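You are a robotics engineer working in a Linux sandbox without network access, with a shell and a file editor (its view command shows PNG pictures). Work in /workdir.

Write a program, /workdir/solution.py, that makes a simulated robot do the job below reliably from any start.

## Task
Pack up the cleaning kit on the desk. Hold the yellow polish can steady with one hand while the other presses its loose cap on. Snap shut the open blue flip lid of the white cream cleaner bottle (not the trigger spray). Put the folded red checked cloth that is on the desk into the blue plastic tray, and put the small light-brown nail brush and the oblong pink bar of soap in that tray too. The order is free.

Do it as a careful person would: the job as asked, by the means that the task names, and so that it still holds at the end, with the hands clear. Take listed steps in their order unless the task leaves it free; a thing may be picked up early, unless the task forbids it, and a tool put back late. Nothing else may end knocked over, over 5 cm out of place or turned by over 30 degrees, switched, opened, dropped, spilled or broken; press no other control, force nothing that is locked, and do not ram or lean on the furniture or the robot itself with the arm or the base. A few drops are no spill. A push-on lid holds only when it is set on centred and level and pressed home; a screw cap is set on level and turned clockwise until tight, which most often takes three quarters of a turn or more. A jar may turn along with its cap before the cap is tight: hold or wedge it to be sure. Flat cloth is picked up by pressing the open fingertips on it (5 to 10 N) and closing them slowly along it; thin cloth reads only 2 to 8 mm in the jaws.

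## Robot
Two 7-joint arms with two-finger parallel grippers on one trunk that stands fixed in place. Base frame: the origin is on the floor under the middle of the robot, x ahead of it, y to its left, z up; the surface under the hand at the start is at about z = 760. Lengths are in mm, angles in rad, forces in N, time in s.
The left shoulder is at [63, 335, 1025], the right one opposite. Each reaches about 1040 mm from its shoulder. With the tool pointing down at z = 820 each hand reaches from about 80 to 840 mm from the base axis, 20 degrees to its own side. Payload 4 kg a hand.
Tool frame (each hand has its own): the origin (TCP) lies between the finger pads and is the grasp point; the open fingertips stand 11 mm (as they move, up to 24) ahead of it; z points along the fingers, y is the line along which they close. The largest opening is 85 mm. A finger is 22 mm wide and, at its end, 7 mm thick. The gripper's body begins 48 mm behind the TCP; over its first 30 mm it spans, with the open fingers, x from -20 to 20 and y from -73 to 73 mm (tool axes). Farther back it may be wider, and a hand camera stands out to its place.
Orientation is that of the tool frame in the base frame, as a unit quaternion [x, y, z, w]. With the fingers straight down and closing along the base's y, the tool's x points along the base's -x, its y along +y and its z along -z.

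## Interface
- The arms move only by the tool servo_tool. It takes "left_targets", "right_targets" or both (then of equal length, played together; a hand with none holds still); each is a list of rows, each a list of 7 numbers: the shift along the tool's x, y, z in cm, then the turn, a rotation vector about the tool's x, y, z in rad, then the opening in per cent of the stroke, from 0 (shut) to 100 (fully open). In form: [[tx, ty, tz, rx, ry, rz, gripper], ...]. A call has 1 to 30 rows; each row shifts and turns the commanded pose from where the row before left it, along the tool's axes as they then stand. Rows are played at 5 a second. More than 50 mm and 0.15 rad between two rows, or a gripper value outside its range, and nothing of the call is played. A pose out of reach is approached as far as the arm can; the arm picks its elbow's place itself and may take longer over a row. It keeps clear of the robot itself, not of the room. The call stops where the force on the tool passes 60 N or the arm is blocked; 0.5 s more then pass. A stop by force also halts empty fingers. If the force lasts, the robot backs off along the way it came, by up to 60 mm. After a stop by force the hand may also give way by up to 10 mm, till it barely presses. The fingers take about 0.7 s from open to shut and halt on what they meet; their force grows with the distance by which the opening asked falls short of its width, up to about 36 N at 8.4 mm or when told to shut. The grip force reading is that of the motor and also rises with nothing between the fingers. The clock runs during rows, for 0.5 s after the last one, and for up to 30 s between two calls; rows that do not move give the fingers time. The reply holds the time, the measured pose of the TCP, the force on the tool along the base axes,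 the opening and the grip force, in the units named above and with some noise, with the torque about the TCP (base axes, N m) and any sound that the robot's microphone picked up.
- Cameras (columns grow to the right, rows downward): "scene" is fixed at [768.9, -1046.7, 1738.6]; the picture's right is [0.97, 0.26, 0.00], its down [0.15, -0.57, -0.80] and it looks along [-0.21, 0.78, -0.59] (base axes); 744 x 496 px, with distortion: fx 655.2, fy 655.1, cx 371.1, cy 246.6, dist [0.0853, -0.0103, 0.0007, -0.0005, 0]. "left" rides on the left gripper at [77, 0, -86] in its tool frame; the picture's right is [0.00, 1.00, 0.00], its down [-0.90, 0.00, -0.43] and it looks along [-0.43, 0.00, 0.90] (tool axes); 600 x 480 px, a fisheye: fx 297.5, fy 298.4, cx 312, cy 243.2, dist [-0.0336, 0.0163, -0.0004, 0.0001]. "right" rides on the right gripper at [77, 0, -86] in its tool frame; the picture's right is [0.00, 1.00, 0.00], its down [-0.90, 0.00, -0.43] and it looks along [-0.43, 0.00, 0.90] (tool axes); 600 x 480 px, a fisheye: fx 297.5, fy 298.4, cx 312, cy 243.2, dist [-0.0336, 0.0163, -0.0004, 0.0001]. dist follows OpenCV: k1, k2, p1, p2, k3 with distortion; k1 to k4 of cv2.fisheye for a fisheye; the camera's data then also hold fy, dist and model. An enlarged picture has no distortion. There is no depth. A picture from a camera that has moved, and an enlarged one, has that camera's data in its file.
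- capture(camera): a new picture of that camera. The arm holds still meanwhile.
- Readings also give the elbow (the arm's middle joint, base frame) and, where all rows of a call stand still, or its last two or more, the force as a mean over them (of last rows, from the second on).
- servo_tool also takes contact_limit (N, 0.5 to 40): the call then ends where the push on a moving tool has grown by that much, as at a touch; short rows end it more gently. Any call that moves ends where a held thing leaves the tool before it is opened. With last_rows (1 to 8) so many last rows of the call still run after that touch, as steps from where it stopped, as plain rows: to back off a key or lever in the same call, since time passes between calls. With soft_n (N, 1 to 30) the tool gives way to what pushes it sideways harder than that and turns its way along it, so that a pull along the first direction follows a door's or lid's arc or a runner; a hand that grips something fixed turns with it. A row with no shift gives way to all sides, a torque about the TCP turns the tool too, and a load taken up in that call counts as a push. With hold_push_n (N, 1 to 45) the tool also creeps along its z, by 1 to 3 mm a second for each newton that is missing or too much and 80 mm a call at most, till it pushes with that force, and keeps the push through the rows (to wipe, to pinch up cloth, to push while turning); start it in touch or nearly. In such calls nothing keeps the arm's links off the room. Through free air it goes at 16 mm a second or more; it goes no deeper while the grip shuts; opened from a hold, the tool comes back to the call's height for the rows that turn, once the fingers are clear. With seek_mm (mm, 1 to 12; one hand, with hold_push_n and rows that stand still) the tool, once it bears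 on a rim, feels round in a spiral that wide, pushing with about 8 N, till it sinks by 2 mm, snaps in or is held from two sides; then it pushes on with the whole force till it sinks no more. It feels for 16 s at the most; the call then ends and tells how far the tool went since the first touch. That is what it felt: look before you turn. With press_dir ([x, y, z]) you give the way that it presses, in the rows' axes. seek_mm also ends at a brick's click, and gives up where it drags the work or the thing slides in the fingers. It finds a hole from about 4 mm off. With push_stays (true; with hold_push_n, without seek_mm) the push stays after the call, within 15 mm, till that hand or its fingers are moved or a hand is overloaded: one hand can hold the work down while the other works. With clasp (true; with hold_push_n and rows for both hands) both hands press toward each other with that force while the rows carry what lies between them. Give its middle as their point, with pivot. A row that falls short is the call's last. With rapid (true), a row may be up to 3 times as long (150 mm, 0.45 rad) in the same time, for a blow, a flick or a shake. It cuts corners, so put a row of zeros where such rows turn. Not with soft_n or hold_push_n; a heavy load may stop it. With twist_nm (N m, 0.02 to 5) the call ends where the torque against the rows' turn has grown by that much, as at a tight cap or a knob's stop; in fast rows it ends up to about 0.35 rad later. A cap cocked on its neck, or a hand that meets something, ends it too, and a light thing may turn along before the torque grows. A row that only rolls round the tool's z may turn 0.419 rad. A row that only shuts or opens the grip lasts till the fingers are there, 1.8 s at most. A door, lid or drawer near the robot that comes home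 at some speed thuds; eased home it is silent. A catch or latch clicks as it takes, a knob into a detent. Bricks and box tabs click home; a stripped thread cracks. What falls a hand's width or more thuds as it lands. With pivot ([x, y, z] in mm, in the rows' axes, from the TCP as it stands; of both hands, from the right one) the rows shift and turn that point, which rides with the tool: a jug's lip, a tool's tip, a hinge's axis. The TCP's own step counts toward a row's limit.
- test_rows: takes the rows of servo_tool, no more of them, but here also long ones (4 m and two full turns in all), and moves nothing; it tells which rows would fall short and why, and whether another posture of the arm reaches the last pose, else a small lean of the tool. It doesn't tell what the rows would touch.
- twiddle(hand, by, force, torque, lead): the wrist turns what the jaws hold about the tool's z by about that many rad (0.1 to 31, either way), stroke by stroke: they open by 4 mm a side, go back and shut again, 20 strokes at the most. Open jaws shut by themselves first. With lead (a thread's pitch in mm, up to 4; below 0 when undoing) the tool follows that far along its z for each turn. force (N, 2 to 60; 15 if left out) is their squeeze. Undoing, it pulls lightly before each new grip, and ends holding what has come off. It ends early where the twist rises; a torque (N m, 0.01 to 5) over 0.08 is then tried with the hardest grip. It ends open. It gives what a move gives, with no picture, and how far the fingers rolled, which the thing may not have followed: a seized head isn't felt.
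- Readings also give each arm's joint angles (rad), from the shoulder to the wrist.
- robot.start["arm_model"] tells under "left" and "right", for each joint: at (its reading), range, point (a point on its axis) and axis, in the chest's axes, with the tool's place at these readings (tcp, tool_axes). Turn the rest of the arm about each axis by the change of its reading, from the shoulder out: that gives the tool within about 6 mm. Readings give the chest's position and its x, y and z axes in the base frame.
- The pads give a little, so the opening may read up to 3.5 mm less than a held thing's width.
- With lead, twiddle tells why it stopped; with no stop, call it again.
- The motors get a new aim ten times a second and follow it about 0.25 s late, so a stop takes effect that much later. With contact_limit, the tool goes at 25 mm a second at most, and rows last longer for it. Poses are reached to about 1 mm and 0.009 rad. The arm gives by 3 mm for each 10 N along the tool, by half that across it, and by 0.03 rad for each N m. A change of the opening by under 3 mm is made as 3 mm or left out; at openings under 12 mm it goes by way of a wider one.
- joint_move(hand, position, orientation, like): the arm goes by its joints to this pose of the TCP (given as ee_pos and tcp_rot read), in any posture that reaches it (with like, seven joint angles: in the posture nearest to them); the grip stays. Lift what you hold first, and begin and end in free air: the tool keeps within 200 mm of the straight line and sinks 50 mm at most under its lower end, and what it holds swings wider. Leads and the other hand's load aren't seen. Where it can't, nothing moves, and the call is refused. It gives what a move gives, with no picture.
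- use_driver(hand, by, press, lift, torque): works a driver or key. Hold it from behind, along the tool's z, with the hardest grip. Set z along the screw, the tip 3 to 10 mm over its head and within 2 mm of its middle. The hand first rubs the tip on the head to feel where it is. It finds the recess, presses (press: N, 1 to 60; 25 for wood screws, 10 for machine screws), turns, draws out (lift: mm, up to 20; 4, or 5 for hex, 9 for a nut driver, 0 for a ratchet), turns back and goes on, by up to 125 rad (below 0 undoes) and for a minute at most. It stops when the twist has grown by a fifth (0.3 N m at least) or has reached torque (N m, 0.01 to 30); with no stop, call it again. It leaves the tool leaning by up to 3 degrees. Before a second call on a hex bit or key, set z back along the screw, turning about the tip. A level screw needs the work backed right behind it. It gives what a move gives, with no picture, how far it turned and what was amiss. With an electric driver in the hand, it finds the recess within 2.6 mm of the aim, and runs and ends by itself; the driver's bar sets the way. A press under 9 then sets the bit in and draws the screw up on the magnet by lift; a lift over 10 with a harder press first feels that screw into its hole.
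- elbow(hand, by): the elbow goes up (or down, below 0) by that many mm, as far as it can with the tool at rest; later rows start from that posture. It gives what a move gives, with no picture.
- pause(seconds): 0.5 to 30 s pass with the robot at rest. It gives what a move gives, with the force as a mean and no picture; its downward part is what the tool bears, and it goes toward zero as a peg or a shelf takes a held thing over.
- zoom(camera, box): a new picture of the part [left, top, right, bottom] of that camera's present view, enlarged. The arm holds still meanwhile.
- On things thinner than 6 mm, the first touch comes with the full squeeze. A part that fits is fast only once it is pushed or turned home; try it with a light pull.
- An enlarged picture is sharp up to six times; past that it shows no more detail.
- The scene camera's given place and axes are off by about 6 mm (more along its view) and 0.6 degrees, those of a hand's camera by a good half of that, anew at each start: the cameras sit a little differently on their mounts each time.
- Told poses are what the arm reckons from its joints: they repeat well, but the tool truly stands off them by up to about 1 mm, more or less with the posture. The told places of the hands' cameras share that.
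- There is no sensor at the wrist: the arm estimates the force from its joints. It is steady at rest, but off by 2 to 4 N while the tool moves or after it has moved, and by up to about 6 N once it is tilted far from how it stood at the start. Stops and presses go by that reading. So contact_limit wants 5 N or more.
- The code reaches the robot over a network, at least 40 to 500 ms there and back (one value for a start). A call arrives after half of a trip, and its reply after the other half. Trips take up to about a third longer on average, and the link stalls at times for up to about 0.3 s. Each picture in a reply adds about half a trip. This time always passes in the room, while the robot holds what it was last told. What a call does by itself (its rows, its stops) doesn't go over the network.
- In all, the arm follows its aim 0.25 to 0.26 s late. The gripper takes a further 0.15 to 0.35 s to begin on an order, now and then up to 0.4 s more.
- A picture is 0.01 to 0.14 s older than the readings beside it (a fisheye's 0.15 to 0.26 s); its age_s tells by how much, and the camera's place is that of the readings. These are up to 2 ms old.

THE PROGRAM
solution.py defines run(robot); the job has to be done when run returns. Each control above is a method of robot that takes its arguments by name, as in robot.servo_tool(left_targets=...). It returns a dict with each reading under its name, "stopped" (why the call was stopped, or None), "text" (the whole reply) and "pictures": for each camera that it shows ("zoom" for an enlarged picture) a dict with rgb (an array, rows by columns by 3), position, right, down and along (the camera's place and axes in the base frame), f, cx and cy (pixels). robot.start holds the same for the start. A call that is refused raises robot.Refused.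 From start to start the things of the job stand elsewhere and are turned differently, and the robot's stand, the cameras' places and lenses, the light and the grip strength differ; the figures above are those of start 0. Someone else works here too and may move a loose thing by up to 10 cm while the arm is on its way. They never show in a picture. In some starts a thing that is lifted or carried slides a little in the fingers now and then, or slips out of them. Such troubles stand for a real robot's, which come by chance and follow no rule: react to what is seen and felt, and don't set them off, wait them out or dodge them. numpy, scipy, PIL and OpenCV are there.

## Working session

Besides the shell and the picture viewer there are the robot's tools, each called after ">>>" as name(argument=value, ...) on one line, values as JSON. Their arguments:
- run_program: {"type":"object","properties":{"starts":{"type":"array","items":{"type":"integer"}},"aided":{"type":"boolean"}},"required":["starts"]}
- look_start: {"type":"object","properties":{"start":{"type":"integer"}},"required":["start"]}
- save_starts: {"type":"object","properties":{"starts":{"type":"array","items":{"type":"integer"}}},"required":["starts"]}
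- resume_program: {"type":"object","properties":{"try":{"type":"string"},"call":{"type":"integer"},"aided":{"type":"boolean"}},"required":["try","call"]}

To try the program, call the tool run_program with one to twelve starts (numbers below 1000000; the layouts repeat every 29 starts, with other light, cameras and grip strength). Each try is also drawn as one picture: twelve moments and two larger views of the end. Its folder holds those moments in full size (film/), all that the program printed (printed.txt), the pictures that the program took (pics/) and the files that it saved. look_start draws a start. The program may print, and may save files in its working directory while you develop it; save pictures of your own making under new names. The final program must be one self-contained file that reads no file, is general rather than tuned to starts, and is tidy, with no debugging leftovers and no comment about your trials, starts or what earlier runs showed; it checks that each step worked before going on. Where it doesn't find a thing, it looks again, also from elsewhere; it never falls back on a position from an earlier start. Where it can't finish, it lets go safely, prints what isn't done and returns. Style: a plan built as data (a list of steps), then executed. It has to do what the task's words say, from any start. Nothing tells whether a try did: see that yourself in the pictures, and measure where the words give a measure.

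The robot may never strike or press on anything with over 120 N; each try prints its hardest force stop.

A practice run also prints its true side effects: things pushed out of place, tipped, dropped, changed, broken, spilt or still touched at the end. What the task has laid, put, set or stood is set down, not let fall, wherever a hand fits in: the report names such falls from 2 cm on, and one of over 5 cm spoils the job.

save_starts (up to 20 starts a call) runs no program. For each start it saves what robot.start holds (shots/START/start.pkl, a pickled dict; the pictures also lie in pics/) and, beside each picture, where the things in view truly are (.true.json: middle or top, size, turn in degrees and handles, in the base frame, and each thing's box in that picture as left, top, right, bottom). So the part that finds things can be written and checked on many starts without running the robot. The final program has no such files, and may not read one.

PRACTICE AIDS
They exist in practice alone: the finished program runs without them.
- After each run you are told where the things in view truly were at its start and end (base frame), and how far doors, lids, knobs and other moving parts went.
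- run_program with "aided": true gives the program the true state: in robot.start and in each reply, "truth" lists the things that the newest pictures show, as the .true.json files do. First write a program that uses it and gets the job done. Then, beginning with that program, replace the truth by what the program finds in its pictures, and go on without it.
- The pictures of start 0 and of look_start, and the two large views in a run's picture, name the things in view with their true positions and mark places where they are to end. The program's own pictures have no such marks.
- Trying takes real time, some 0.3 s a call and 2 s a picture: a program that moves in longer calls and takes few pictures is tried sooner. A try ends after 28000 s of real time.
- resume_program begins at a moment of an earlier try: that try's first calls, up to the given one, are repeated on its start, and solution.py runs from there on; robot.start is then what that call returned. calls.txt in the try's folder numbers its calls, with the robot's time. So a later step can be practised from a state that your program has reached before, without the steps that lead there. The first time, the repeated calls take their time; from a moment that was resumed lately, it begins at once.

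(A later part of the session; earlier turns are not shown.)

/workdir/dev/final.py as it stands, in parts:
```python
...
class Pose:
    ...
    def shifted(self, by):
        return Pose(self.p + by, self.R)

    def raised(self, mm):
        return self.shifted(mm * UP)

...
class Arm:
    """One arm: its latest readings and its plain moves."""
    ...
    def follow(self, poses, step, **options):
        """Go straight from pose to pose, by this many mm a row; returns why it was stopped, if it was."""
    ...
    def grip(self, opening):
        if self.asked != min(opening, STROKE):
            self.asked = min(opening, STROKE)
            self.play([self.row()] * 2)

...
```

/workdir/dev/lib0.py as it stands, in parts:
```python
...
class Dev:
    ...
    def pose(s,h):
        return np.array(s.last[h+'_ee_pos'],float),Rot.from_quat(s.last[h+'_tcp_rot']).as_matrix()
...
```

```bash
cd /workdir && cp final_v4.py solution.py; cat runs/050_start809/printed.txt | cut -c1-600; sed -n 128,690p solution.py
```

```text
Traceback (most recent call last):
  File "solution.py", line 1810, in run
    show(robot, arm, "start")
    ~~~~^^^^^^^^^^^^^^^^^^^^^
  File "solution.py", line 1805, in show
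    r = robot.capture(camera="scene"); arm.read(r)
                                       ~~~~~~~~^^^
  File "solution.py", line 783, in read
    position, turn, self.width, force, elbow, joints = (
    ^^^^^^^^^^^^^^^^^^^^^^^^^^^^^^^^^^^^^^^^^^^^^^^^
  File "solution.py", line 784, in <genexpr>
    reply[f"{self.side}_{name}"] for name in ("ee_pos", "tcp_rot", "width", "force", "elbow", "joint angles"))
    ~~~~~^^^^^^^^^^^^^^^^^^^^^^^
KeyError: 'left_ee_pos'

SIZES = {"tray": (303, 255, 60), "cloth": (190, 190, 30), "soap": (87, 57, 30), "brush": (95, 36, 34),
         "can": (57, 57, 195), "cap": (57, 57, 52), "bottle": (46, 80, 205)}
CORNERS = {"tray": 24, "cloth": 10, "soap": 23, "brush": 10, "can": 28.5, "cap": 28.5, "bottle": 18}
TRAY_FLOOR = np.array([128.0, 104.0])   # half sizes of its flat inside
BAND = (146.0, 160.0)                   # heights between which the can is yellow all round
CAP_SEAT = 164.0                        # height of the seated cap's rim over the can's foot
HINGE = np.array([20.0, 0.0, 207.0])    # of the flip lid, in the bottle's axes
LID_TOP = 8.0                           # the lid's outer face stands this far off the hinge
TIPS = (np.eye(3), spin(0, rad(90)), spin(0, rad(180)), spin(1, rad(76)))   # upright, on its side, back or end


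@dataclass
class Thing:
    kind: str
    foot: np.ndarray                    # middle of its underside
    yaw: float = 0.0                    # of its length; of the bottle, toward the hinge
    lid: float = 0.0                    # how far the bottle's lid stands open
    tipped: int = 0                     # which of the TIPS it has come to rest in
    extent: tuple = None                # the cloth's size as it lies

    @property
    def size(self):
        return np.abs(TIPS[self.tipped]) @ (self.extent or SIZES[self.kind])

    @property
    def corner(self):
        return 8 if self.tipped % 2 else CORNERS[self.kind]

    @property
    def middle(self):
        return self.foot + self.size[2] / 2 * UP

    @property
    def axes(self):
        return spin(2, self.yaw)

    def local(self, points):
        return (points - self.foot) @ self.axes

    def placed(self, points):
        return self.foot + points @ self.axes.T

    def shaped(self, points):
        """Points of the upright thing, where they are as it lies."""
        if not self.tipped:
            return self.placed(points)
        return self.middle + (points - SIZES[self.kind][2] / 2 * UP) @ (self.axes @ TIPS[self.tipped]).T


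def ring(length, width, corner, z):
    """Points round a level rectangle with rounded corners."""
    a = rad(np.arange(4.5, 360, 9))
    way = np.column_stack([np.cos(a), np.sin(a)])
    xy = np.sign(way) * (np.array([length, width]) / 2 - corner) + corner * way
    return stacked(*xy.T, z)


def body(kind, *levels):
    """Points of a convex solid: the kind's ground plan, drawn in by some mm at each height."""
    length, width, _ = SIZES[kind]
    return np.vstack([ring(length - 2 * d, width - 2 * d, max(CORNERS[kind] - d, 1), z) for z, d in levels])


def disc(radius, low, high):
    return np.vstack([ring(2 * radius, 2 * radius, radius, z) for z in (low, high)])


SHAPES = {"tray": body("tray", (60, 0), (54, 0), (0, 22)),
          "hollow": body("tray", (60, 28), (5, 32)),
          "soap": body("soap", (0, 10), (5, 2.5), (15, 0), (25, 2.5), (30, 10)),
          "brush": body("brush", (14, 0), (30, 0), (34, 3)),
          "flank": np.array([(x, y, z) for x, y in ((-47, 10), (-39, 18), (39, 18), (47, 10)) for z in (16, 33)]),
          "bristles": body("brush", (0, 3), (14, 4)),
          "cap": body("cap", (0, 1), (49, 1.5), (52, 4)),
          "label": disc(28, 5, BAND[0]), "band": disc(28, *BAND),
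          "dome": body("can", (BAND[1], 0.5), (172, 3.5), (184, 13), (195, 21)),
          "can": body("can", (0, 0), (165, 0), (195, 20)),
          "bottle": body("bottle", (0, 0), (165, 0), (190, 12)),
          "shoulder": body("bottle", (135, 0), (160, 1), (186, 10)),
          "neck": disc(19.3, 190, 205),
          "lid": disc(19.3, -2, LID_TOP) - [20, 0, 0]}
# A part is all in its thing's colour, partly so, white or grey, or holds other things.
PLAIN, MIXED, PALE, ROOMY = (1, 0, 0, 0), (0, 1, 0, 0), (0, 0, 1, 0), (0, 0, 0, 1)
PAINT = {("tray", 0): (("tray", PLAIN), ("hollow", ROOMY)),
         ("can", 0): (("label", MIXED), ("band", PLAIN), ("dome", PALE)),
         ("brush", 1): (("brush", ROOMY), ("bristles", PALE), ("flank", PLAIN)),
         ("brush", 2): (("brush", PLAIN), ("bristles", MIXED)),
         ("brush", 3): (("bristles", ROOMY), ("brush", PLAIN))}


def coloured_parts(thing):
    """The convex parts that show the thing's colour, in the order in which they cover each other."""
    if thing.kind == "bottle":
        lid = HINGE + SHAPES["lid"] @ spin(1, thing.lid).T
        parts = [(SHAPES["shoulder"], PALE), (SHAPES["neck"], PLAIN), (lid, PLAIN)]
    else:
        parts = [(SHAPES[name], paint) for name, paint in PAINT.get((thing.kind, thing.tipped), [(thing.kind, PLAIN)])]
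    return [(thing.shaped(points), paint) for points, paint in parts]


def plan_distance(local, half, corner):
    """Signed distance from a rectangle with rounded corners."""
    d = np.abs(local[..., :2]) - (np.asarray(half) - corner)
    return np.linalg.norm(np.maximum(d, 0), axis=-1) + np.minimum(d.max(axis=-1), 0) - corner


def column_distance(beside, above):
    """Signed distance from an upright column, given those from its side and from its top."""
    return np.hypot(np.maximum(beside, 0), np.maximum(above, 0)) + np.minimum(np.maximum(beside, above), 0)


def distance(thing, points):
    """Signed distance of points from a thing."""
    local = thing.local(points)
    z = local[..., 2]
    length, width, height = thing.size
    beside = plan_distance(local, (length / 2, width / 2), thing.corner)
    if thing.kind == "tray":
        inside = plan_distance(local, TRAY_FLOOR, 12) - np.clip(z, 0, height) / 6
        return column_distance(np.maximum(beside, -inside), z - height)
    if thing.kind == "bottle":
        lid = column_distance(plan_distance(local - [15, 0, 0], (36, 22), 15), z - 250)
        return np.minimum(column_distance(beside, z - 195), lid)
    if thing.kind == "can":
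        return np.minimum(column_distance(beside, z - 175), column_distance(beside + 13, z - height))
    return column_distance(beside, z - height)


# --------------------------------------------------------------------------- pictures

def between(x, low, high, soft):
    """1 well inside the range and 0 well outside it."""
    return np.clip(np.minimum(x - low, high - x) / soft + 0.5, 0, 1)


def outlines(mask):
    return cv2.findContours(mask.astype(np.uint8), cv2.RETR_EXTERNAL, cv2.CHAIN_APPROX_NONE)[0]


def hulls(mask):
    """A map that is 1 within the convex hull of each patch of a mask."""
    filled = np.zeros(mask.shape, np.float32)
    for outline in outlines(mask):
        cv2.fillConvexPoly(filled, cv2.convexHull(outline), 1)
    return filled


# A view's u and v are log(R/G) and log(B/G), less those of the desk in the same camera.
def pink(c):
    return (between(c.u - 0.08 * c.shade, 0.09 - 0.18 * c.clipped, 0.42, 0.05)
            * between(c.v - 0.35 * c.u + 0.11 * c.shade, 0.105, 0.3 + 0.05 * c.clipped, 0.03))


def red(c):
    return between(c.u, 0.02 - 0.07 * c.clipped, 1.6, 0.04) * between(c.v - 0.14 * c.u, 0.055, 0.175, 0.03)


def wood(c):
    return (between(c.u + 0.2 * c.v, 0.04 - 0.18 * c.clipped - 0.03 * c.blued, 0.22, 0.03)
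            * between(c.v, -0.62, -0.11 + 0.04 * c.clipped + 0.15 * c.blued, 0.06))


def yellow(c):
    return between(c.u + 0.1 * c.v, -0.18, 0.05, 0.04) * between(c.v, -9, -0.27, 0.2)


def deep_yellow(c):
    return between(c.u + 0.1 * c.v, -0.3, 0.07 + 0.3 * c.shade, 0.04) * between(c.v, -9, -0.55, 0.25)


def light_blue(c):
    return between(c.u, -1.0, -0.24, 0.08) * between(c.v + 0.55 * c.u, 0.0, 0.265, 0.04)


def dark_blue(c):
    return (between(c.u, -2.5, -0.13, 0.05)
            * between(c.v + 0.4 * c.u + 0.6 * np.maximum(c.u + 0.33, 0), 0.335, 1.5, 0.05))


def white(c):
    return between(c.u, -0.17, -0.035, 0.03) * between(c.v, 0.04, 0.25, 0.04)


def desk_brown(c):
    return between(c.u, -0.045, 0.06, 0.02) * between(c.v, -0.12, 0.06, 0.02)


COLOURS = {"tray": light_blue, "cloth": red, "soap": pink, "brush": wood, "can": yellow,
           "cap": deep_yellow, "bottle": dark_blue}
TALL = ("can", "cap", "bottle")         # things that may hide others
LOW = ("soap", "brush", "cap")          # things that the tray's walls may hide


class View:
    """A picture with its camera's geometry and its colour maps."""

    def __init__(self, picture, tint=None, balls=None, shift=0.0):
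        self.origin = np.array(picture["position"], float) + shift
        self.axes = Rotation.from_matrix([picture["right"], picture["down"], picture["along"]]).as_matrix()
        self.focal = np.array([picture["f"], picture.get("fy", picture["f"])])
        self.centre = np.array([picture["cx"], picture["cy"]]) - 0.5
        self.fisheye = picture.get("model") == "fisheye"
        self.dist = np.array(picture.get("dist", np.zeros(5)), float)
        rgb = cv2.GaussianBlur(np.asarray(picture["rgb"], np.float32), (0, 0), 0.8) + 4
        self.light = rgb.mean(axis=2)
        self.u, self.v = np.log(rgb[..., 0] / rgb[..., 1]), np.log(rgb[..., 2] / rgb[..., 1])
        self.tint = self.desk_tint() if tint is None else tint
        self.u -= self.tint[0]
        self.v -= self.tint[1]
        self.yellowness = np.sqrt(np.maximum(rgb[..., :2].min(axis=2) - rgb[..., 2] / math.exp(self.tint[1]), 0) + 2)
        self.shade = np.clip(2.4 - 3 * self.light / self.tint[2], 0, 1)
        self.clipped = np.clip((rgb[..., 0] - 250) / 6, 0, 1)   # where the red is more than the camera can take
        self.glare = np.clip(5 * self.light / self.tint[2] - 6.3, self.clipped, 1)
        self.lit = np.clip((rgb.max(axis=2) - 17) / 9, 0, 1)
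        self.open = self.lit * self.free_of(balls)
        self.maps = {}
        tray = hulls(self.colour(light_blue) > 0.5) * self.open
        self.blued = tray * (1 - self.clipped)                  # where the tray's walls colour the light

    def project(self, points):
        q = (points - self.origin) @ self.axes.T
        k = self.dist
        if self.fisheye:
            r = np.hypot(q[..., :1], q[..., 1:2]) + 1e-9
            t = np.arctan2(r, q[..., 2:])
            flat = q[..., :2] / r * t * np.polyval([k[3], k[2], k[1], k[0], 1], t * t)
        else:
            flat = q[..., :2] / np.maximum(q[..., 2:], 1e-3)
            r2 = np.minimum((flat ** 2).sum(axis=-1, keepdims=True), 3)
            flat = flat * np.polyval([k[4], k[1], k[0], 1], r2)
        return flat * self.focal + self.centre

    def rays(self, pixels):
        flat = (pixels - self.centre) / self.focal
        k = self.dist
        r = t = np.linalg.norm(flat, axis=-1, keepdims=True) + 1e-9
        for _ in range(6):
            t = r / np.polyval([k[3], k[2], k[1], k[0], 1] if self.fisheye else [k[4], k[1], k[0], 1], t * t)
        t = t if self.fisheye else np.arctan(t)
        return np.concatenate([flat / r * np.sin(t), np.cos(t)], axis=-1) @ self.axes

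    def sample(self, image, points):
        """The image where a two-dimensional array of points shows; 0 beyond its edges."""
        return cv2.remap(image.astype(np.float32), self.project(points).astype(np.float32), None, cv2.INTER_LINEAR)

    def desk_tint(self):
        """The bare desk's u, v and brightness: its colour is the commonest where the desk is."""
        colours = self.sample(np.dstack([self.u, self.v, self.light]), level(DESK, (400, 900), (-600, 400), 10))
        colours = colours[colours[..., 2] > 0.35 * np.median(colours[..., 2])]
        apart = cdist(colours[::10, :2], colours[:, :2])
        return colours[apart[np.argmax((apart < 0.025).sum(axis=1))] < 0.05].mean(axis=0)

    def free_of(self, balls):
        """1 where the picture is not covered by the balls (x, y, z, radius) that stand for the robot."""
        height, width = self.light.shape
        if balls is None:
            return np.ones((height, width), np.float32)
        rays = self.rays(np.dstack(np.meshgrid(np.arange(1.5, width, 4), np.arange(1.5, height, 4))))
        offset = balls[:, :3] - self.origin
        far = np.linalg.norm(offset, axis=1)
        ahead = (far > balls[:, 3] + 25) & (offset @ self.axes[2] > 0)
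        edge = np.sqrt(1 - ((balls[ahead, 3] + 1.5) / far[ahead]) ** 2)
        covered = (rays @ unit(offset[ahead]).T > edge).any(axis=-1)
        return cv2.resize(1 - covered.astype(np.float32), (width, height))

    def colour(self, test):
        if test not in self.maps:
            self.maps[test] = (test(self) * self.lit).astype(np.float32)
        return self.maps[test]

    def telling(self, test):
        """How far each pixel can tell whether this colour is there."""
        return np.maximum(self.open * (1 - 0.85 * self.glare), self.colour(test))


def level(z, xs, ys, step):
    """A level grid of points; its rows run along x."""
    return stacked(np.arange(*xs, step)[:, None], np.arange(*ys, step), z)


def mount_error(view, tool):
    """How far a hand's camera sits off its told place, in the tool's axes: the shift that best lays
    the edges of the dark pads of the open fingers on the picture."""
    along = np.linspace(-22, 7, 8)
    edges = [((11, 44.3, z), (0, 1, 0)) for z in along] + [((-11, 42.7, z), (-1, 0, 0)) for z in along]
    edges += [((11, 50, z), (0, -1, 0)) for z in along[:4]]
    edges += [((x, 42.7, 11), (0, 0, 1)) for x in np.linspace(-8, 8, 6)]
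    points, outward = np.swapaxes(np.vstack([edges, np.multiply(edges, [1, -1, 1])]), 0, 1)
    light, best = np.log(view.light + 10), np.zeros(3)
    for step, count in ((1.2, 13), (0.25, 5)):
        shifts = best + step * np.column_stack(grid(*[np.arange(-count, count + 1)] * 3))
        inside, outside = (view.sample(light, tool.carry(points + mm * outward) - (shifts @ tool.R.T)[:, None])
                           for mm in (-0.9, 0.9))
        best = shifts[np.argmax(np.tanh(outside - inside).mean(axis=1))]
    return best


def past_walls(others, feet, eye, spots):
    """Which lines of sight come down on the same side of the tray's walls as low things at these feet lie."""
    tray = next((other for other in others if other.kind == "tray"), None)
    if tray is None:
        return True
    length, width, height = tray.size
    rim = eye + (spots - eye) * (DESK + height - eye[2]) / np.minimum((spots - eye)[..., 2:], -0.01)
    through = plan_distance(tray.local(rim), (length / 2, width / 2), tray.corner) < 0
    return through == (plan_distance(tray.local(feet), TRAY_FLOOR, 12) < 8)


class Window:
    """The part of a view round a thing, redrawn without distortion, to lay the thing's outline on."""
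    PIXELS = 200

    def __init__(self, view, thing, others, slack):
        points = np.vstack([part for part, _ in coloured_parts(thing)])
        middle = points.mean(axis=0)
        self.origin, self.far = view.origin, np.linalg.norm(middle - view.origin)
        along = unit(unit(points - view.origin).mean(axis=0))
        across = unit(np.cross(view.axes[1], along))
        self.axes = np.array([across, np.cross(along, across), along])
        q = (points - view.origin) @ self.axes.T
        half = min(np.abs(q[:, :2] / np.maximum(q[:, 2:], 1)).max() + slack / self.far, 1.5)
        self.focal = self.PIXELS / 2 / half
        ticks = (np.arange(self.PIXELS) - self.PIXELS / 2) / self.focal
        spots = view.origin + np.dstack([*np.meshgrid(ticks, ticks), np.ones((self.PIXELS,) * 2)]) @ self.axes
        free = 1 - self.cover([other.shaped(SHAPES[other.kind]) for other in others if other.kind in TALL])
        if thing.kind in LOW:
            free *= past_walls(others, thing.foot, view.origin, spots)
        seen = view.sample(view.open, spots) * free
        self.shows = view.sample(view.colour(COLOURS[thing.kind]), spots) * free
        pale = view.sample(view.colour(white), spots) * seen
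        lacks = seen * (1 - self.shows) * (1 - 0.85 * view.sample(view.glare, spots))
        self.hits = np.dstack([self.shows, 0.5 * self.shows + 0.1 * pale, 0.5 * pale, self.shows])
        self.misses = np.dstack([lacks, 0.3 * lacks * (1 - pale), 0.5 * (seen - pale + self.shows), 0 * lacks])
        self.worth = self.hits - self.misses

    def paint(self, parts):
        image = np.zeros((self.PIXELS, self.PIXELS, 4), np.float32)
        for points, paint in parts:
            q = (points - self.origin) @ self.axes.T
            if q[:, 2].min() > 5:
                pixels = np.clip(q[:, :2] / q[:, 2:] * self.focal + self.PIXELS / 2, -2000, 2000)
                cv2.fillConvexPoly(image, cv2.convexHull(np.round(pixels * 16).astype(np.int32)), paint, shift=4)
        return image

    def cover(self, solids):
        return self.paint([(points, PLAIN) for points in solids])[..., 0]

    def match(self, parts):
        """Area (mm2) of the outline that shows the colour, less the area that plainly does not."""
        return float(np.vdot(self.paint(parts), self.worth)) * (self.far / self.focal) ** 2

    def tally(self, parts):
        """For each paint, the area (mm2) that is as it should be, the area that is not, and the whole."""
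        image, whole = self.paint(parts), self.cover([points for points, _ in parts])
        rim = cv2.distanceTransform((whole == 0).astype(np.uint8), cv2.DIST_L2, 3) < 12 * self.focal / self.far
        hits, misses = ((image * maps).sum(axis=(0, 1)) for maps in (self.hits, self.misses))
        areas = image.sum(axis=(0, 1))
        misses[0] += np.vdot(rim - whole, self.shows) * areas[0] / max(whole.sum(), 1)
        return np.array([hits, misses, areas]) * (self.far / self.focal) ** 2


# --------------------------------------------------------------------------- finding things

FREEDOMS = {"tray": "xyw", "soap": "xyw", "brush": "xyw", "can": "xy", "cap": "xy", "bottle": "xywl"}
STANCES = {"soap": [(1, 180)], "brush": [(1, 360), (2, 180), (3, 360)], "cap": [(1, 180)]}   # after a fall: tip, yaws
LEVERS = {"tray": 130, "soap": 35, "brush": 35, "cap": 28, "bottle": 25}
# Circles on which a thing shows these colours however it is turned: radius, height, and 1 if they face outward.
PROBES = {"tray": [(light_blue, 110, 50, 0)], "soap": [(pink, 15, 18, 0)], "brush": [(wood, 10, 26, 0)],
          "cap": [(deep_yellow, 15, 30, 0)], "bottle": [(dark_blue, 10, 200, 0), (white, 24, 165, 0)],
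          "can": [(yellow, 28, 152, 1), (white, 12, 178, 0)]}
AGREEMENT = {"tray": 0.55, "soap": 0.7, "brush": 0.5, "can": 0.4, "cap": 0.6, "bottle": 0.55}


def nudged(thing, freedom, mm):
    """The thing shifted (x, y), turned (w) or with its lid swung (l)."""
    if freedom in "xy":
        return replace(thing, foot=thing.foot + mm * np.eye(3)["xy".index(freedom)])
    angle = mm / LEVERS[thing.kind]
    if freedom == "w":
        return replace(thing, yaw=thing.yaw + angle)
    return replace(thing, lid=float(np.clip(thing.lid + angle, 0, rad(150))))


def match(thing, windows):
    parts = coloured_parts(thing)
    return sum(window.match(parts) for window in windows)


def fitted(thing, windows, steps):
    """The pose near this one whose outline fits the windows best."""
    freedoms = "xyw" if thing.tipped else FREEDOMS[thing.kind]
    moves = [((f, sign),) for f in freedoms for sign in (1, -1)]
    moves += [((f, s), (g, t)) for f, g in itertools.combinations(freedoms, 2) for s in (1, -1) for t in (1, -1)]
    best = match(thing, windows)
    for step in steps:
        for _ in range(25):
            for move in moves:
                candidate = thing
                for freedom, sign in move:
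                    candidate = nudged(candidate, freedom, sign * step)
                score = match(candidate, windows)
                if score > best:
                    thing, best = candidate, score
                    moves.insert(0, moves.pop(moves.index(move)))
                    break
            else:
                break
    return thing


def agreement(thing, windows):
    """How well the colours fill the outline and end there (0 to 1), and how much of it was seen."""
    hits, misses, areas = sum(window.tally(coloured_parts(thing)) for window in windows)
    one_view = areas / len(windows) + 1
    shares = hits / (hits + misses + 0.05 * one_view)
    quality = (shares[0] * shares[2]) ** 0.5 if thing.kind in ("can", "bottle") else shares[0]
    return quality, (hits[0] + misses[0]) / one_view[0]


def likely_places(kind, views, others, xs, ys):
    """Where on the desk the views show the kind's colours, the likeliest first."""
    spots = level(DESK, xs, ys, 8)
    score = 1
    for test, radius, height, outward in PROBES[kind]:
        shows, seen = 0, 1.5
        for view in views:
            maps = np.dstack([view.colour(test), view.telling(test)])
            toward = unit(view.origin - spots - height * UP)
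            unhidden = past_walls(others, spots, view.origin, spots + height * UP) if kind in LOW else 1
            for probe in ring(2 * radius, 2 * radius, radius, height)[::5]:
                weight = np.clip(2 * toward[..., :2] @ probe[:2] / radius - 0.3, 0, 1) if outward else unhidden
                layers = view.sample(maps, spots + probe)
                shows, seen = shows + weight * layers[..., 0], seen + weight * layers[..., 1]
        score = score * ndimage.gaussian_filter(shows / seen, 0.8) ** (1 / len(PROBES[kind]))
    peaks = (score == ndimage.maximum_filter(score, 7)) & (score > max(0.08, 0.4 * score.max()))
    return spots[peaks][np.argsort(-score[peaks])[:5]]


def first_guesses(kind, foot, fallen):
    """Groups of poses at this place; the best of each group is worth fitting."""
    if kind == "bottle":
        return [[Thing(kind, foot, rad(quarter + yaw), rad(lid)) for yaw in (-30, 0, 30) for lid in lids]
                for quarter in (0, 90, 180, 270) for lids in ((0, 20), (55, 80, 110, 140))]
    stances = [(0, 1 if kind in ("can", "cap") else 180)] + (STANCES.get(kind, []) if fallen else [])
    return [[Thing(kind, foot, rad(yaw), tipped=tipped) for yaw in range(first, min(first + 90, yaws), 15)]
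            for tipped, yaws in stances for first in range(0, yaws, 90)]


def find(kind, views, others=(), near=None, fallen=False):
    """The thing of this kind in the views, or None; with near, only round that earlier sighting."""
    xs, ys = ((250, 1080), (-620, 600)) if near is None else [(c - 150, c + 150) for c in near.foot[:2]]
    if kind == "cloth":
        return find_cloth(views, xs, ys)
    starts = [(first_guesses(kind, foot, fallen), 0) for foot in likely_places(kind, views, others, xs, ys)]
    if near is not None:
        starts.insert(0, ([[near]] + (first_guesses(kind, near.foot, fallen) if fallen else []), 0.15))
    best, highest = None, -np.inf
    for groups, credit in starts:
        windows = [Window(view, groups[0][0], others, 45) for view in views]
        guesses = [max(group, key=lambda t: match(t, windows)) for group in groups]
        thing = max((fitted(guess, windows, (10, 4)) for guess in guesses), key=lambda t: match(t, windows))
        windows = [Window(view, thing, others, 20) for view in views]
        thing = fitted(thing, windows, (2, 0.7))
        quality, seen = agreement(thing, windows)
        score = match(thing, windows) if kind == "bottle" else quality + credit
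        inside = xs[0] < thing.foot[0] < xs[1] and ys[0] < thing.foot[1] < ys[1]
        if inside and quality + credit > AGREEMENT[kind] and seen > 0.2 and score > highest:
            best, highest = thing, score
    return best


def yellow_edge(view, guess, begins):
    """The middle of the level circle near guess at which the can's band ends, or the cap begins, seen
    from the side.  The bearings of the two flanks give the axis, the front gives the height."""
    radius = 27.0
    under, way = view.origin * [1, 1, 0] + guess[2] * UP, (guess - view.origin) * [1, 1, 0]
    far = np.linalg.norm(way)
    turns, rises = np.arange(-0.7, 0.7, 0.002), np.linspace(*((1, 11) if begins else (-15, -3)), 16)
    fan = under + spin(2, turns) @ unit(way) * math.sqrt(far ** 2 - radius ** 2)
    across = view.sample(view.yellowness, fan + rises[:, None, None] * UP).mean(axis=0)
    slope = ndimage.gaussian_filter1d(across, 2, order=1)
    middles, ranges = (turns[:, None] + turns) / 2, radius / np.sin(np.maximum(turns - turns[:, None], 1e-3) / 2)
    strength = np.sqrt(np.maximum(slope[:, None], 0) * np.maximum(-slope, 0))
    surprise = 1 + (middles * far / 10) ** 2 + ((ranges - far) / 15) ** 2
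    best = np.unravel_index(np.argmax(strength / surprise), ranges.shape)
    if strength[best] < 0.13 or abs(ranges[best] - far) > 25:
        raise Trouble("the yellow outline is not clear")
    ahead, rises = spin(2, middles[best]) @ unit(way), np.arange(-14, 14, 0.25)
    axis = under + ranges[best] * ahead
    front = axis - radius * spin(2, rad(np.arange(-50, 51, 5))) @ ahead + rises[:, None, None] * UP
    slope = ndimage.gaussian_filter1d(view.sample(view.yellowness, front).mean(axis=1), 3, order=1)
    return axis + rises[np.argmax(slope if begins else -slope)] * UP


def find_cloth(views, xs, ys):
    """The largest patch of red and white checks."""
    step = 4
    spots = level(DESK + 12, xs, ys, step)
    shows = sum(view.sample(view.colour(red), spots) for view in views)
    seen = sum(view.sample(view.telling(red), spots) for view in views)
    mask = (ndimage.gaussian_filter(shows / (seen + 0.1), 1.2) > 0.4).astype(np.uint8)
    mask = cv2.morphologyEx(mask, cv2.MORPH_CLOSE, np.ones((3, 3)))
    mask = cv2.morphologyEx(mask, cv2.MORPH_OPEN, np.ones((4, 4)))
    patch = max(outlines(mask), key=cv2.contourArea, default=None)
    if patch is None or cv2.contourArea(patch) * step ** 2 < 95 ** 2:
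        return None
    middle, sides, angle = cv2.minAreaRect(spots[patch[:, 0, 1], patch[:, 0, 0], :2].astype(np.float32))
    return Thing("cloth", np.array([*middle, DESK]), rad(angle), extent=(*sides, SIZES["cloth"][2]))


class Clutter:
    """Whatever else stands on the desk, and the wall: what is left when every line of sight that
    ends on the bare desk is carved out of the room."""
    STEP, XS, YS, HEIGHT = 10, (200, 1250), (-800, 700), 300

    def __init__(self, views, things):
        bare, strange = [], []
        for view in views:
            known = np.zeros(view.light.shape, np.uint8)
            for thing in things:
                length, width, height = thing.size
                hull = [ring(length + 16, width + 16, thing.corner, z) for z in (0, height + 10)]
                pixels = view.project(thing.placed(np.vstack(hull))).astype(np.int32)
                cv2.fillConvexPoly(known, cv2.convexHull(pixels), 1)
            bare.append(view.colour(desk_brown) * view.open)
            strange.append((view.open - bare[-1]) * (1 - known))

        def shown(maps, height):
            spots = level(DESK + height, self.XS, self.YS, self.STEP)
            return np.array([view.sample(image, spots) > 0.6 for view, image in zip(views, maps)])

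        top = ndimage.binary_opening(shown(bare, 0).sum(axis=0) >= 2, iterations=2)
        labels = ndimage.label(top)[0]
        top = labels == np.argmax(np.bincount(labels[top]))
        desk = np.zeros(top.shape, np.uint8)
        cv2.fillConvexPoly(desk, cv2.convexHull(np.argwhere(top)[:, ::-1].astype(np.int32)), 1)
        self.inland = ndimage.distance_transform_edt(desk, self.STEP)
        standing = ndimage.binary_opening((self.inland > 20) & (shown(strange, 8).sum(axis=0) >= 2), np.ones((2, 2)))
        solid = np.zeros(top.shape + (45,), bool)
        for layer in range(self.HEIGHT // self.STEP):
            standing &= ~shown(bare, self.STEP * layer + 8).any(axis=0)
            solid[..., layer] = standing
        solid[np.flatnonzero(desk.any(axis=1))[-1] + 1:] = True
        self.field = ndimage.distance_transform_edt(~solid, self.STEP) - self.STEP / 2

    def look_up(self, table, points):
        cells = (points - [self.XS[0], self.YS[0], DESK + self.STEP / 2]) / self.STEP
        return ndimage.map_coordinates(table, np.moveaxis(cells, -1, 0)[:table.ndim], order=1, mode="nearest")

    def distance(self, points):
        return self.look_up(self.field, points)

    def edge_distance(self, points):
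        """How far points lie in from the desk's edges."""
        return self.look_up(self.inland, points)


# --------------------------------------------------------------------------- the arms

SIDES = {"left": 1, "right": -1}
UPPER_ARM, FOREARM, HAND, STROKE = 420.8, 314.3, 309.5, 85.0
MOST_PUSH, GIVE = 45, 0.29              # the most that the arm holds by itself; the mm it gives for each N
```

```bash
cd /workdir && cat > dev/probe6.py <<'E'

def show(robot, arm, tag):
    r = robot.capture(camera="scene")
    t = [t for t in r["truth"] if "polish" in t["name"]]
    print(tag, arm.pose.p.round(1), arm.width, arm.force, [{k: v for k, v in x.items() if k not in ("name", "box", "says")} for x in t][:1])
def run(robot):
    arm = Arm(robot, "left"); arm.asked = 0
    show(robot, arm, "start")
    start = arm.pose
    arm.follow([start.raised(7)], 10); show(robot, arm, "up")
    for i in range(1, 10):
        s = arm.follow([start.raised(7).shifted(np.array([-10. * i, 0, 0]))], 10); show(robot, arm, str(s)[:60])
        if s: break
E
cat dev/final.py dev/probe6.py > solution.py
```

```text
(no output)
```

>>> resume_program(try="048_start809", call=155, aided=true)

```text
start 809: the program ran to its end; ended at 373 s after 21 calls; force stops 0; side effects: polish is still touched; picture: runs/051_start809/film.png
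truly, at the start (base frame, mm): furniture polish can middle [929.0, -95.0, 857.0], turned 93.0 degrees; cream cleaner flip lid middle [670.0, -230.0, 987.0], turned to 80.0 degrees (shut 0.0, open 150.0); checked cloth middle [568.0, 277.0, 765.0], its own corners [[665.0, 181.0, 761.0], [653.0, 181.0, 768.0], [668.0, 223.0, 766.0], [664.0, 198.0, 764.0]], 25% lying open; blue plastic tray middle [600.0, -55.0, 790.0], turned 89.0 degrees; nail brush middle [781.0, 121.0, 777.0], turned -179.0 degrees; bar of soap middle [797.0, 281.0, 775.0], turned -25.0 degrees
truly, at the end (base frame, mm): furniture polish can middle [838.0, -96.0, 865.0], turned 92.0 degrees; cream cleaner flip lid middle [670.0, -250.0, 970.0], turned to -0.0 degrees (shut 0.0, open 150.0); checked cloth middle [541.0, -50.0, 780.0], its own corners [[532.0, -108.0, 765.0], [524.0, -104.0, 767.0], [492.0, -134.0, 765.0], [481.0, -86.0, 765.0]], 17% lying open; blue plastic tray middle [600.0, -55.0, 790.0], turned 89.0 degrees; nail brush middle [666.0, -115.0, 781.0], turned 134.0 degrees; bar of soap middle [678.0, -31.0, 779.0], turned -15.0 degrees; cream cleaner middle [670.0, -250.0, 863.0], turned 0.0 degrees; sponge middle [1050.0, -50.0, 776.0]; wax tin's lid middle [1040.0, -210.0, 782.0], turned -90.0 degrees; leather wax tin middle [1040.0, -210.0, 772.0], turned -90.0 degrees; lid middle [819.0, -360.0, 786.0], turned -27.0 degrees; foam wax applicator middle [980.0, -340.0, 773.0]; scrubbing brush middle [1040.0, 147.0, 802.0], turned 88.0 degrees; dish sponge middle [920.0, -475.0, 776.0]; left desk drawer middle [592.0, 147.0, 621.0], slid to 0.0 (shut 0.0, open 380.0)
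truly, parts that move: cream cleaner flip lid turns from 0 (shut) to 150 (open) degrees: 80 at the start, -0 to 80 on the way, -0 at the end; left desk drawer slides from 0 (shut) to 380 (open) mm: 0 at the start, 0 to 0 on the way, 0 at the end
start [927.6 -95.5 878.3] 56.7 [-1.7  5.5 -0.2] [{'centre': [929.0, -96.0, 858.0], 'size': [57.0, 57.0, 195.0], 'yaw': 92.0, 'tilt': 0, 'foot_top_z': [760.0, 955.0]}]
up [927.4 -95.5 884.4] 56.7 [-0.9  4.7 -5.1] [{'centre': [929.0, -96.0, 865.0], 'size': [57.0, 57.0, 195.0], 'yaw': 92.0, 'tilt': 0, 'foot_top_z': [767.0, 962.0]}]
None [917.8 -96.1 887. ] 56.7 [-1.   4.7 -4.6] [{'centre': [919.0, -97.0, 866.0], 'size': [57.0, 57.0, 195.0], 'yaw': 92.0, 'tilt': 0, 'foot_top_z': [768.0, 964.0]}]
None [907.9 -95.9 884.7] 56.7 [-0.8  5.1 -3.6] [{'centre': [909.0, -96.0, 864.0], 'size': [57.0, 57.0, 195.0], 'yaw': 92.0, 'tilt': 0, 'foot_top_z': [766.0, 962.0]}]
None [897.7 -95.1 885.3] 56.7 [-0.7  4.6 -4.7] [{'centre': [899.0, -96.0, 865.0], 'size': [57.0, 57.0, 195.0], 'yaw': 92.0, 'tilt': 0, 'foot_top_z': [767.0, 962.0]}]
None [887.7 -95.  885.6] 56.7 [-1.3  5.9 -2.7] [{'centre': [888.0, -96.0, 864.0], 'size': [57.0, 57.0, 195.0], 'yaw': 92.0, 'tilt': 0, 'foot_top_z': [766.0, 962.0]}]
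None [877.2 -96.  886.2] 56.7 [-0.7  5.  -4. ] [{'centre': [878.0, -97.0, 865.0], 'size': [57.0, 57.0, 195.0], 'yaw': 92.0, 'tilt': 1, 'foot_top_z': [767.0, 963.0]}]
None [867.9 -94.9 884.2] 56.7 [ 0.1  4.8 -4.9] [{'centre': [869.0, -95.0, 863.0], 'size': [57.0, 57.0, 195.0], 'yaw': 92.0, 'tilt': 1, 'foot_top_z': [766.0, 961.0]}]
None [857.  -95.4 884.9] 56.7 [-0.3  5.4 -2.9] [{'centre': [858.0, -96.0, 864.0], 'size': [57.0, 57.0, 195.0], 'yaw': 92.0, 'tilt': 0, 'foot_top_z': [767.0, 962.0]}]
None [848.2 -95.9 885.8] 56.7 [ 0.2  4.2 -3.5] [{'centre': [850.0, -96.0, 865.0], 'size': [57.0, 57.0, 195.0], 'yaw': 92.0, 'tilt': 0, 'foot_top_z': [767.0, 963.0]}]
None [836.9 -95.5 885.4] 56.7 [-0.1  5.4 -4.4] [{'centre': [838.0, -97.0, 865.0], 'size': [57.0, 57.0, 195.0], 'yaw': 92.0, 'tilt': 1, 'foot_top_z': [767.0, 963.0]}]
```

```bash
cd /workdir && cp final_v4.py solution.py; cat runs/051_start809/printed.txt | cut -c1-500
```

```text
start [927.6 -95.5 878.3] 56.7 [-1.7  5.5 -0.2] [{'centre': [929.0, -96.0, 858.0], 'size': [57.0, 57.0, 195.0], 'yaw': 92.0, 'tilt': 0, 'foot_top_z': [760.0, 955.0]}]
up [927.4 -95.5 884.4] 56.7 [-0.9  4.7 -5.1] [{'centre': [929.0, -96.0, 865.0], 'size': [57.0, 57.0, 195.0], 'yaw': 92.0, 'tilt': 0, 'foot_top_z': [767.0, 962.0]}]
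None [917.8 -96.1 887. ] 56.7 [-1.   4.7 -4.6] [{'centre': [919.0, -97.0, 866.0], 'size': [57.0, 57.0, 195.0], 'yaw': 92.0, 'tilt': 0, 'foot_top_z': [768.0, 964.0]}]
None [907.9 -95.9 884.7] 56.7 [-0.8  5.1 -3.6] [{'centre': [909.0, -96.0, 864.0], 'size': [57.0, 57.0, 195.0], 'yaw': 92.0, 'tilt': 0, 'foot_top_z': [766.0, 962.0]}]
None [897.7 -95.1 885.3] 56.7 [-0.7  4.6 -4.7] [{'centre': [899.0, -96.0, 865.0], 'size': [57.0, 57.0, 195.0], 'yaw': 92.0, 'tilt': 0, 'foot_top_z': [767.0, 962.0]}]
None [887.7 -95.  885.6] 56.7 [-1.3  5.9 -2.7] [{'centre': [888.0, -96.0, 864.0], 'size': [57.0, 57.0, 195.0], 'yaw': 92.0, 'tilt': 0, 'foot_top_z': [766.0, 962.0]}]
None [877.2 -96.  886.2] 56.7 [-0.7  5.  -4. ] [{'centre': [878.0, -97.0, 865.0], 'size': [57.0, 57.0, 195.0], 'yaw': 92.0, 'tilt': 1, 'foot_top_z': [767.0, 963.0]}]
None [867.9 -94.9 884.2] 56.7 [ 0.1  4.8 -4.9] [{'centre': [869.0, -95.0, 863.0], 'size': [57.0, 57.0, 195.0], 'yaw': 92.0, 'tilt': 1, 'foot_top_z': [766.0, 961.0]}]
None [857.  -95.4 884.9] 56.7 [-0.3  5.4 -2.9] [{'centre': [858.0, -96.0, 864.0], 'size': [57.0, 57.0, 195.0], 'yaw': 92.0, 'tilt': 0, 'foot_top_z': [767.0, 962.0]}]
None [848.2 -95.9 885.8] 56.7 [ 0.2  4.2 -3.5] [{'centre': [850.0, -96.0, 865.0], 'size': [57.0, 57.0, 195.0], 'yaw': 92.0, 'tilt': 0, 'foot_top_z': [767.0, 963.0]}]
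None [836.9 -95.5 885.4] 56.7 [-0.1  5.4 -4.4] [{'centre': [838.0, -97.0, 865.0], 'size': [57.0, 57.0, 195.0], 'yaw': 92.0, 'tilt': 1, 'foot_top_z': [767.0, 963.0]}]
```

```bash
cd /workdir && cmp solution.py final_v4.py && echo "solution = v4"; cat > dev/probe6.py <<'E'

def show(robot, arm, tag):
    r = robot.capture(camera="scene")
    t = [t for t in r["truth"] if "polish" in t["name"]]
    print(tag, arm.pose.p.round(1), arm.width, arm.force, [(x["centre"], x["tilt"]) for x in t][:1])
def run(robot):
    arm = Arm(robot, "left")
    arm.grip(ASK)
    start = arm.pose
    s = arm.follow([start.raised(7), start.raised(7).shifted(np.array([-140., 0, 0]))], 10)
    show(robot, arm, str(s)[:70])
    for _ in range(3):
        robot.pause(seconds=0.5); show(robot, arm, "later")
E
(cat dev/final.py; echo "ASK = 50"; cat dev/probe6.py) > solution.py; cat dev/debug.py | head -60
```

```text
solution = v4


# ---- DEV ONLY
import re, pickle, time, traceback
_NAMES=dict(can='furniture polish can',cap='lid',bottle='cream cleaner',cloth='checked cloth',tray='blue plastic tray',brush='nail brush',soap='bar of soap')
_T={}; _LOG=[]; _VIEWS=[]; _S={'n':0,'t':0}
def _log(*a): _LOG.append(' '.join(str(x) for x in a))
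def _r(v,n=0): return str(np.round(np.asarray(v,float),n).tolist()).replace('.0,',',').replace('.0]',']').replace(' ','')
def _inhand(h,P):
    k=_S['desk'].arms[h].held if 'desk' in _S else None; t=k and _T.get(_NAMES[k])
    return f"[{k} {_r((np.array(t['centre'])-P.p)@P.R)} t{t.get('tilt')}]" if t and t['n']==_S['n'] else ''
class _Spy:
    def __init__(s,r): s._r=r; s.start=r.start; s.Refused=r.Refused
    def __getattr__(s,name):
        f=getattr(s._r,name)
        def g(**k):
            r=f(**k); _S['n']+=1
            if name=='capture': _S['pic']=r['pictures'][k['camera']]
            held=[_NAMES[a.held] for a in _S['desk'].arms.values() if a.held] if 'desk' in _S else []
            for t in [t for t in r.get('truth') or [] if t['name'] in _NAMES.values() and t.get('centre',[0,0])[1]>-650]:
                o=_T.get(t['name']); _T[t['name']]=dict(t,n=_S['n'])
                if o and 'centre' in t and t['name'] not in held and np.linalg.norm(np.subtract(o['centre'],t['centre']))>6: _log(f"   JUMP#{o['n']}-{_S['n']}",t['name'],_r(o['centre']),_r(t['centre']),o.get('yaw'),t.get('yaw'),t.get('tilt'))
            h=k.get('hand') or k.get('camera') or ('left' if 'left_targets' in k else 'right')
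            if r.get('stopped'): r['stopped']=re.sub(r'stopped in row (\d+) \(\w+ hand\): ',r'r\1 ',r['stopped']).split('; the commanded')[0]
            if h+'_ee_pos' in r:
                _S['t']=r['clock']; P=Pose(np.array(r[h+'_ee_pos']),Rotation.from_quat(r[h+'_tcp_rot']).as_matrix())
                o={a:b for a,b in k.items() if a in('contact_limit','hold_push_n')}
                _log(f"#{_S['n']} t{r['clock']:.0f} {h[0]} {'swing' if name=='joint_move' else len(k.get(h+'_targets',[]))}",*o.values(),_r(P.p,1),_r(np.degrees(P.attitude())),'F'+_r(r[h+'_force']),f"w{r[h+'_width']}",'J'+_r(r[h+'_joint angles'][2:],1),
                     ('STOP '+r['stopped'][:110].replace('the force on the tool changed by as much as was asked','touch')) if r['stopped'] else '',('HEARD '+str(r['heard'])) if r.get('heard') else '',_inhand(h,P))
            return r
        return g
def _tr(k):
    t=_T.get(_NAMES[k]); return t and {a:b for a,b in t.items() if a in('centre','yaw','tilt','foot_top_z','n')}
_note=Desk.note
def _note2(self,kind,views,near=None):
    others=[e for e in self.things.values() if e.kind!=kind]; t=_note(self,kind,views,near); tr=_T.get(_NAMES[kind]); e=''
    if t and tr:
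        e='err'+_r(t.foot[:2]-np.array(tr['centre'][:2]))+' %.0fd'%wrapped(np.degrees(t.yaw)-tr.get('yaw',0)-(90 if kind in('tray','bottle') else 0),360 if kind=='bottle' else 180)*(kind not in('can','cap','cloth'))+f" z{tr['centre'][2]:.0f} tilt{tr.get('tilt')}"
    q='' if not t else _r(t.size) if kind=='cloth' else 'q%.2f'%agreement(t,[Window(v,t,others,20) for v in views])[0]
    _log(f"   see#{_S['n']}",kind,len(views),_r(t.foot[:2]) if t else f'NONE {_tr(kind)}',f'{np.degrees(t.yaw):.0f}' if t else '',f'lid{np.degrees(t.lid):.0f}' if t and kind=='bottle' else f'tip{t.tipped}' if t and t.tipped else '',q,e); return t
Desk.note=_note2
_lk=Desk.look
def _look(self,arm):
    first=arm.mount is None; view=_lk(self,arm); picture=_S['pic']; balls=np.vstack([e.balls() for e in self.arms.values()])
    if first: _log('   mount',arm.side,_r(arm.mount,1))
    _VIEWS.append(dict(n=_S['n'],side=arm.side,shift=arm.pose.R@arm.mount,picture={a:b for a,b in picture.items() if a!='rgb'},jpg=cv2.imencode('.png',picture['rgb'])[1],tint=view.tint,balls=balls,truth=dict(_T),things={k:(t.foot,t.yaw,t.lid,t.extent,t.tipped) for k,t in self.things.items()},poses={s:(a.pose.p,a.pose.R) for s,a in self.arms.items()}))
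    return view
Desk.look=_look
_ye=yellow_edge
def yellow_edge(view,guess,begins):
    r=_ye(view,guess,begins); t=_tr('cap' if begins else 'can')
    _log('   edge','cap' if begins else 'can',_r(r,1),'err',t and _r(r-[*t['centre'][:2],t['foot_top_z'][0]+(0 if begins else 160)],1)); return r
_attempt=attempt
def attempt(desk,action,subject):
    _S['desk']=desk; _log('==',action.__name__,getattr(subject,'what',None) or subject.side,f'cpu{time.process_time():.0f}')
    def a(d,s):
        try: action(d,s)
        except (Trouble,desk.robot.Refused) as e: _log('TROUBLE',e); print(f"#{_S['n']}",end=' '); raise
    return _attempt(desk,a,subject)
_run=run
```

>>> resume_program(try="048_start809", call=154, aided=true)

```text
start 809: the program ran to its end; ended at 369 s after 9 calls; force stops 0; side effects: polish is still touched; picture: runs/052_start809/film.png
truly, at the start (base frame, mm): furniture polish can middle [929.0, -95.0, 857.0], turned 93.0 degrees; cream cleaner flip lid middle [670.0, -230.0, 987.0], turned to 80.0 degrees (shut 0.0, open 150.0); checked cloth middle [568.0, 277.0, 765.0], its own corners [[665.0, 181.0, 761.0], [653.0, 181.0, 768.0], [668.0, 223.0, 766.0], [664.0, 198.0, 764.0]], 25% lying open; blue plastic tray middle [600.0, -55.0, 790.0], turned 89.0 degrees; nail brush middle [781.0, 121.0, 777.0], turned -179.0 degrees; bar of soap middle [797.0, 281.0, 775.0], turned -25.0 degrees
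truly, at the end (base frame, mm): furniture polish can middle [801.0, -98.0, 858.0], turned 94.0 degrees; cream cleaner flip lid middle [670.0, -250.0, 970.0], turned to -0.0 degrees (shut 0.0, open 150.0); checked cloth middle [541.0, -50.0, 780.0], its own corners [[532.0, -108.0, 765.0], [524.0, -104.0, 767.0], [492.0, -134.0, 765.0], [481.0, -86.0, 765.0]], 17% lying open; blue plastic tray middle [600.0, -55.0, 790.0], turned 89.0 degrees; nail brush middle [666.0, -115.0, 781.0], turned 134.0 degrees; bar of soap middle [678.0, -31.0, 779.0], turned -15.0 degrees; cream cleaner middle [670.0, -250.0, 863.0], turned 0.0 degrees; lid middle [819.0, -360.0, 786.0], turned -27.0 degrees; sponge middle [1050.0, -50.0, 776.0]; wax tin's lid middle [1040.0, -210.0, 782.0], turned -90.0 degrees; leather wax tin middle [1040.0, -210.0, 772.0], turned -90.0 degrees; foam wax applicator middle [980.0, -340.0, 773.0]; scrubbing brush middle [1040.0, 147.0, 802.0], turned 88.0 degrees; left desk drawer middle [592.0, 147.0, 621.0], slid to 0.0 (shut 0.0, open 380.0); dish sponge middle [920.0, -475.0, 776.0]; middle desk drawer middle [592.0, -400.0, 621.0], slid to 0.0 (shut 0.0, open 380.0)
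truly, parts that move: cream cleaner flip lid turns from 0 (shut) to 150 (open) degrees: 80 at the start, -0 to 80 on the way, -0 at the end; spray bottle trigger turns from 0 (shut) to 20 (open) degrees: -0 at the start, -0 to -0 on the way, -0 at the end; middle desk drawer slides from 0 (shut) to 380 (open) mm: 0 at the start, 0 to 0 on the way, 0 at the end; left desk drawer slides from 0 (shut) to 380 (open) mm: 0 at the start, 0 to 0 on the way, 0 at the end
None [787.5 -94.5 889. ] 57.3 [2.3 3.9 1.5] [([801.0, -98.0, 858.0], 2)]
later [787.5 -94.5 889. ] 57.3 [2.3 3.9 1.5] [([801.0, -98.0, 858.0], 2)]
later [787.5 -94.5 889. ] 57.3 [2.3 3.9 1.5] [([801.0, -98.0, 858.0], 2)]
later [787.5 -94.5 889. ] 57.3 [2.3 3.9 1.5] [([801.0, -98.0, 858.0], 2)]
```

```bash
cd /workdir && cp final_v4.py solution.py; ls runs/049_start809 runs/049_start809/film runs/049_start809/pics | head -40
```

```text
runs/049_start809:
calls.txt
film
film.png
p_left.png
p_scene.png
pics
printed.txt
solution.py

runs/049_start809/film:
00_0s.png
01_25s.png
02_46s.png
03_66s.png
04_86s.png
05_115s.png
06_147s.png
07_175s.png
08_206s.png
09_245s.png
10_325s.png
11_364s.png

runs/049_start809/pics:
190_scene.json
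190_scene.png
191_left.json
191_left.png
```

```bash
cd /workdir && cmp solution.py final_v4.py && echo "solution = v4"; (cat dev/final.py; echo "ASK = 0"; cat dev/probe6.py) > solution.py
```

```text
solution = v4
```

>>> resume_program(try="048_start809", call=154, aided=true)

```text
start 809: the program ran to its end; ended at 369 s after 9 calls; force stops 0; side effects: polish is still touched; picture: runs/053_start809/film.png
truly, at the start (base frame, mm): furniture polish can middle [929.0, -95.0, 857.0], turned 93.0 degrees; cream cleaner flip lid middle [670.0, -230.0, 987.0], turned to 80.0 degrees (shut 0.0, open 150.0); checked cloth middle [568.0, 277.0, 765.0], its own corners [[665.0, 181.0, 761.0], [653.0, 181.0, 768.0], [668.0, 223.0, 766.0], [664.0, 198.0, 764.0]], 25% lying open; blue plastic tray middle [600.0, -55.0, 790.0], turned 89.0 degrees; nail brush middle [781.0, 121.0, 777.0], turned -179.0 degrees; bar of soap middle [797.0, 281.0, 775.0], turned -25.0 degrees
truly, at the end (base frame, mm): furniture polish can middle [788.0, -95.0, 864.0], turned 89.0 degrees; cream cleaner flip lid middle [670.0, -250.0, 970.0], turned to -0.0 degrees (shut 0.0, open 150.0); checked cloth middle [541.0, -50.0, 780.0], its own corners [[532.0, -108.0, 765.0], [524.0, -104.0, 767.0], [492.0, -134.0, 765.0], [481.0, -86.0, 765.0]], 17% lying open; blue plastic tray middle [600.0, -55.0, 790.0], turned 89.0 degrees; nail brush middle [666.0, -115.0, 781.0], turned 134.0 degrees; bar of soap middle [678.0, -31.0, 779.0], turned -15.0 degrees; cream cleaner middle [670.0, -250.0, 863.0], turned 0.0 degrees; lid middle [819.0, -360.0, 786.0], turned -27.0 degrees; sponge middle [1050.0, -50.0, 776.0]; wax tin's lid middle [1040.0, -210.0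, 782.0], turned -90.0 degrees; leather wax tin middle [1040.0, -210.0, 772.0], turned -90.0 degrees; foam wax applicator middle [980.0, -340.0, 773.0]; scrubbing brush middle [1040.0, 147.0, 802.0], turned 88.0 degrees; left desk drawer middle [592.0, 147.0, 621.0], slid to 0.0 (shut 0.0, open 380.0); dish sponge middle [920.0, -475.0, 776.0]
truly, parts that move: cream cleaner flip lid turns from 0 (shut) to 150 (open) degrees: 80 at the start, -0 to 80 on the way, -0 at the end; left desk drawer slides from 0 (shut) to 380 (open) mm: 0 at the start, 0 to 0 on the way, 0 at the end
None [787.7 -94.9 886.1] 56.4 [ 0.7  4.5 -3.8] [([788.0, -96.0, 864.0], 0)]
later [787.7 -94.9 886.1] 56.4 [ 0.7  4.5 -3.8] [([788.0, -95.0, 864.0], 0)]
later [787.7 -94.9 886.1] 56.4 [ 0.7  4.5 -3.8] [([788.0, -95.0, 864.0], 0)]
later [787.7 -94.9 886.1] 56.4 [ 0.7  4.5 -3.8] [([788.0, -95.0, 864.0], 0)]
```

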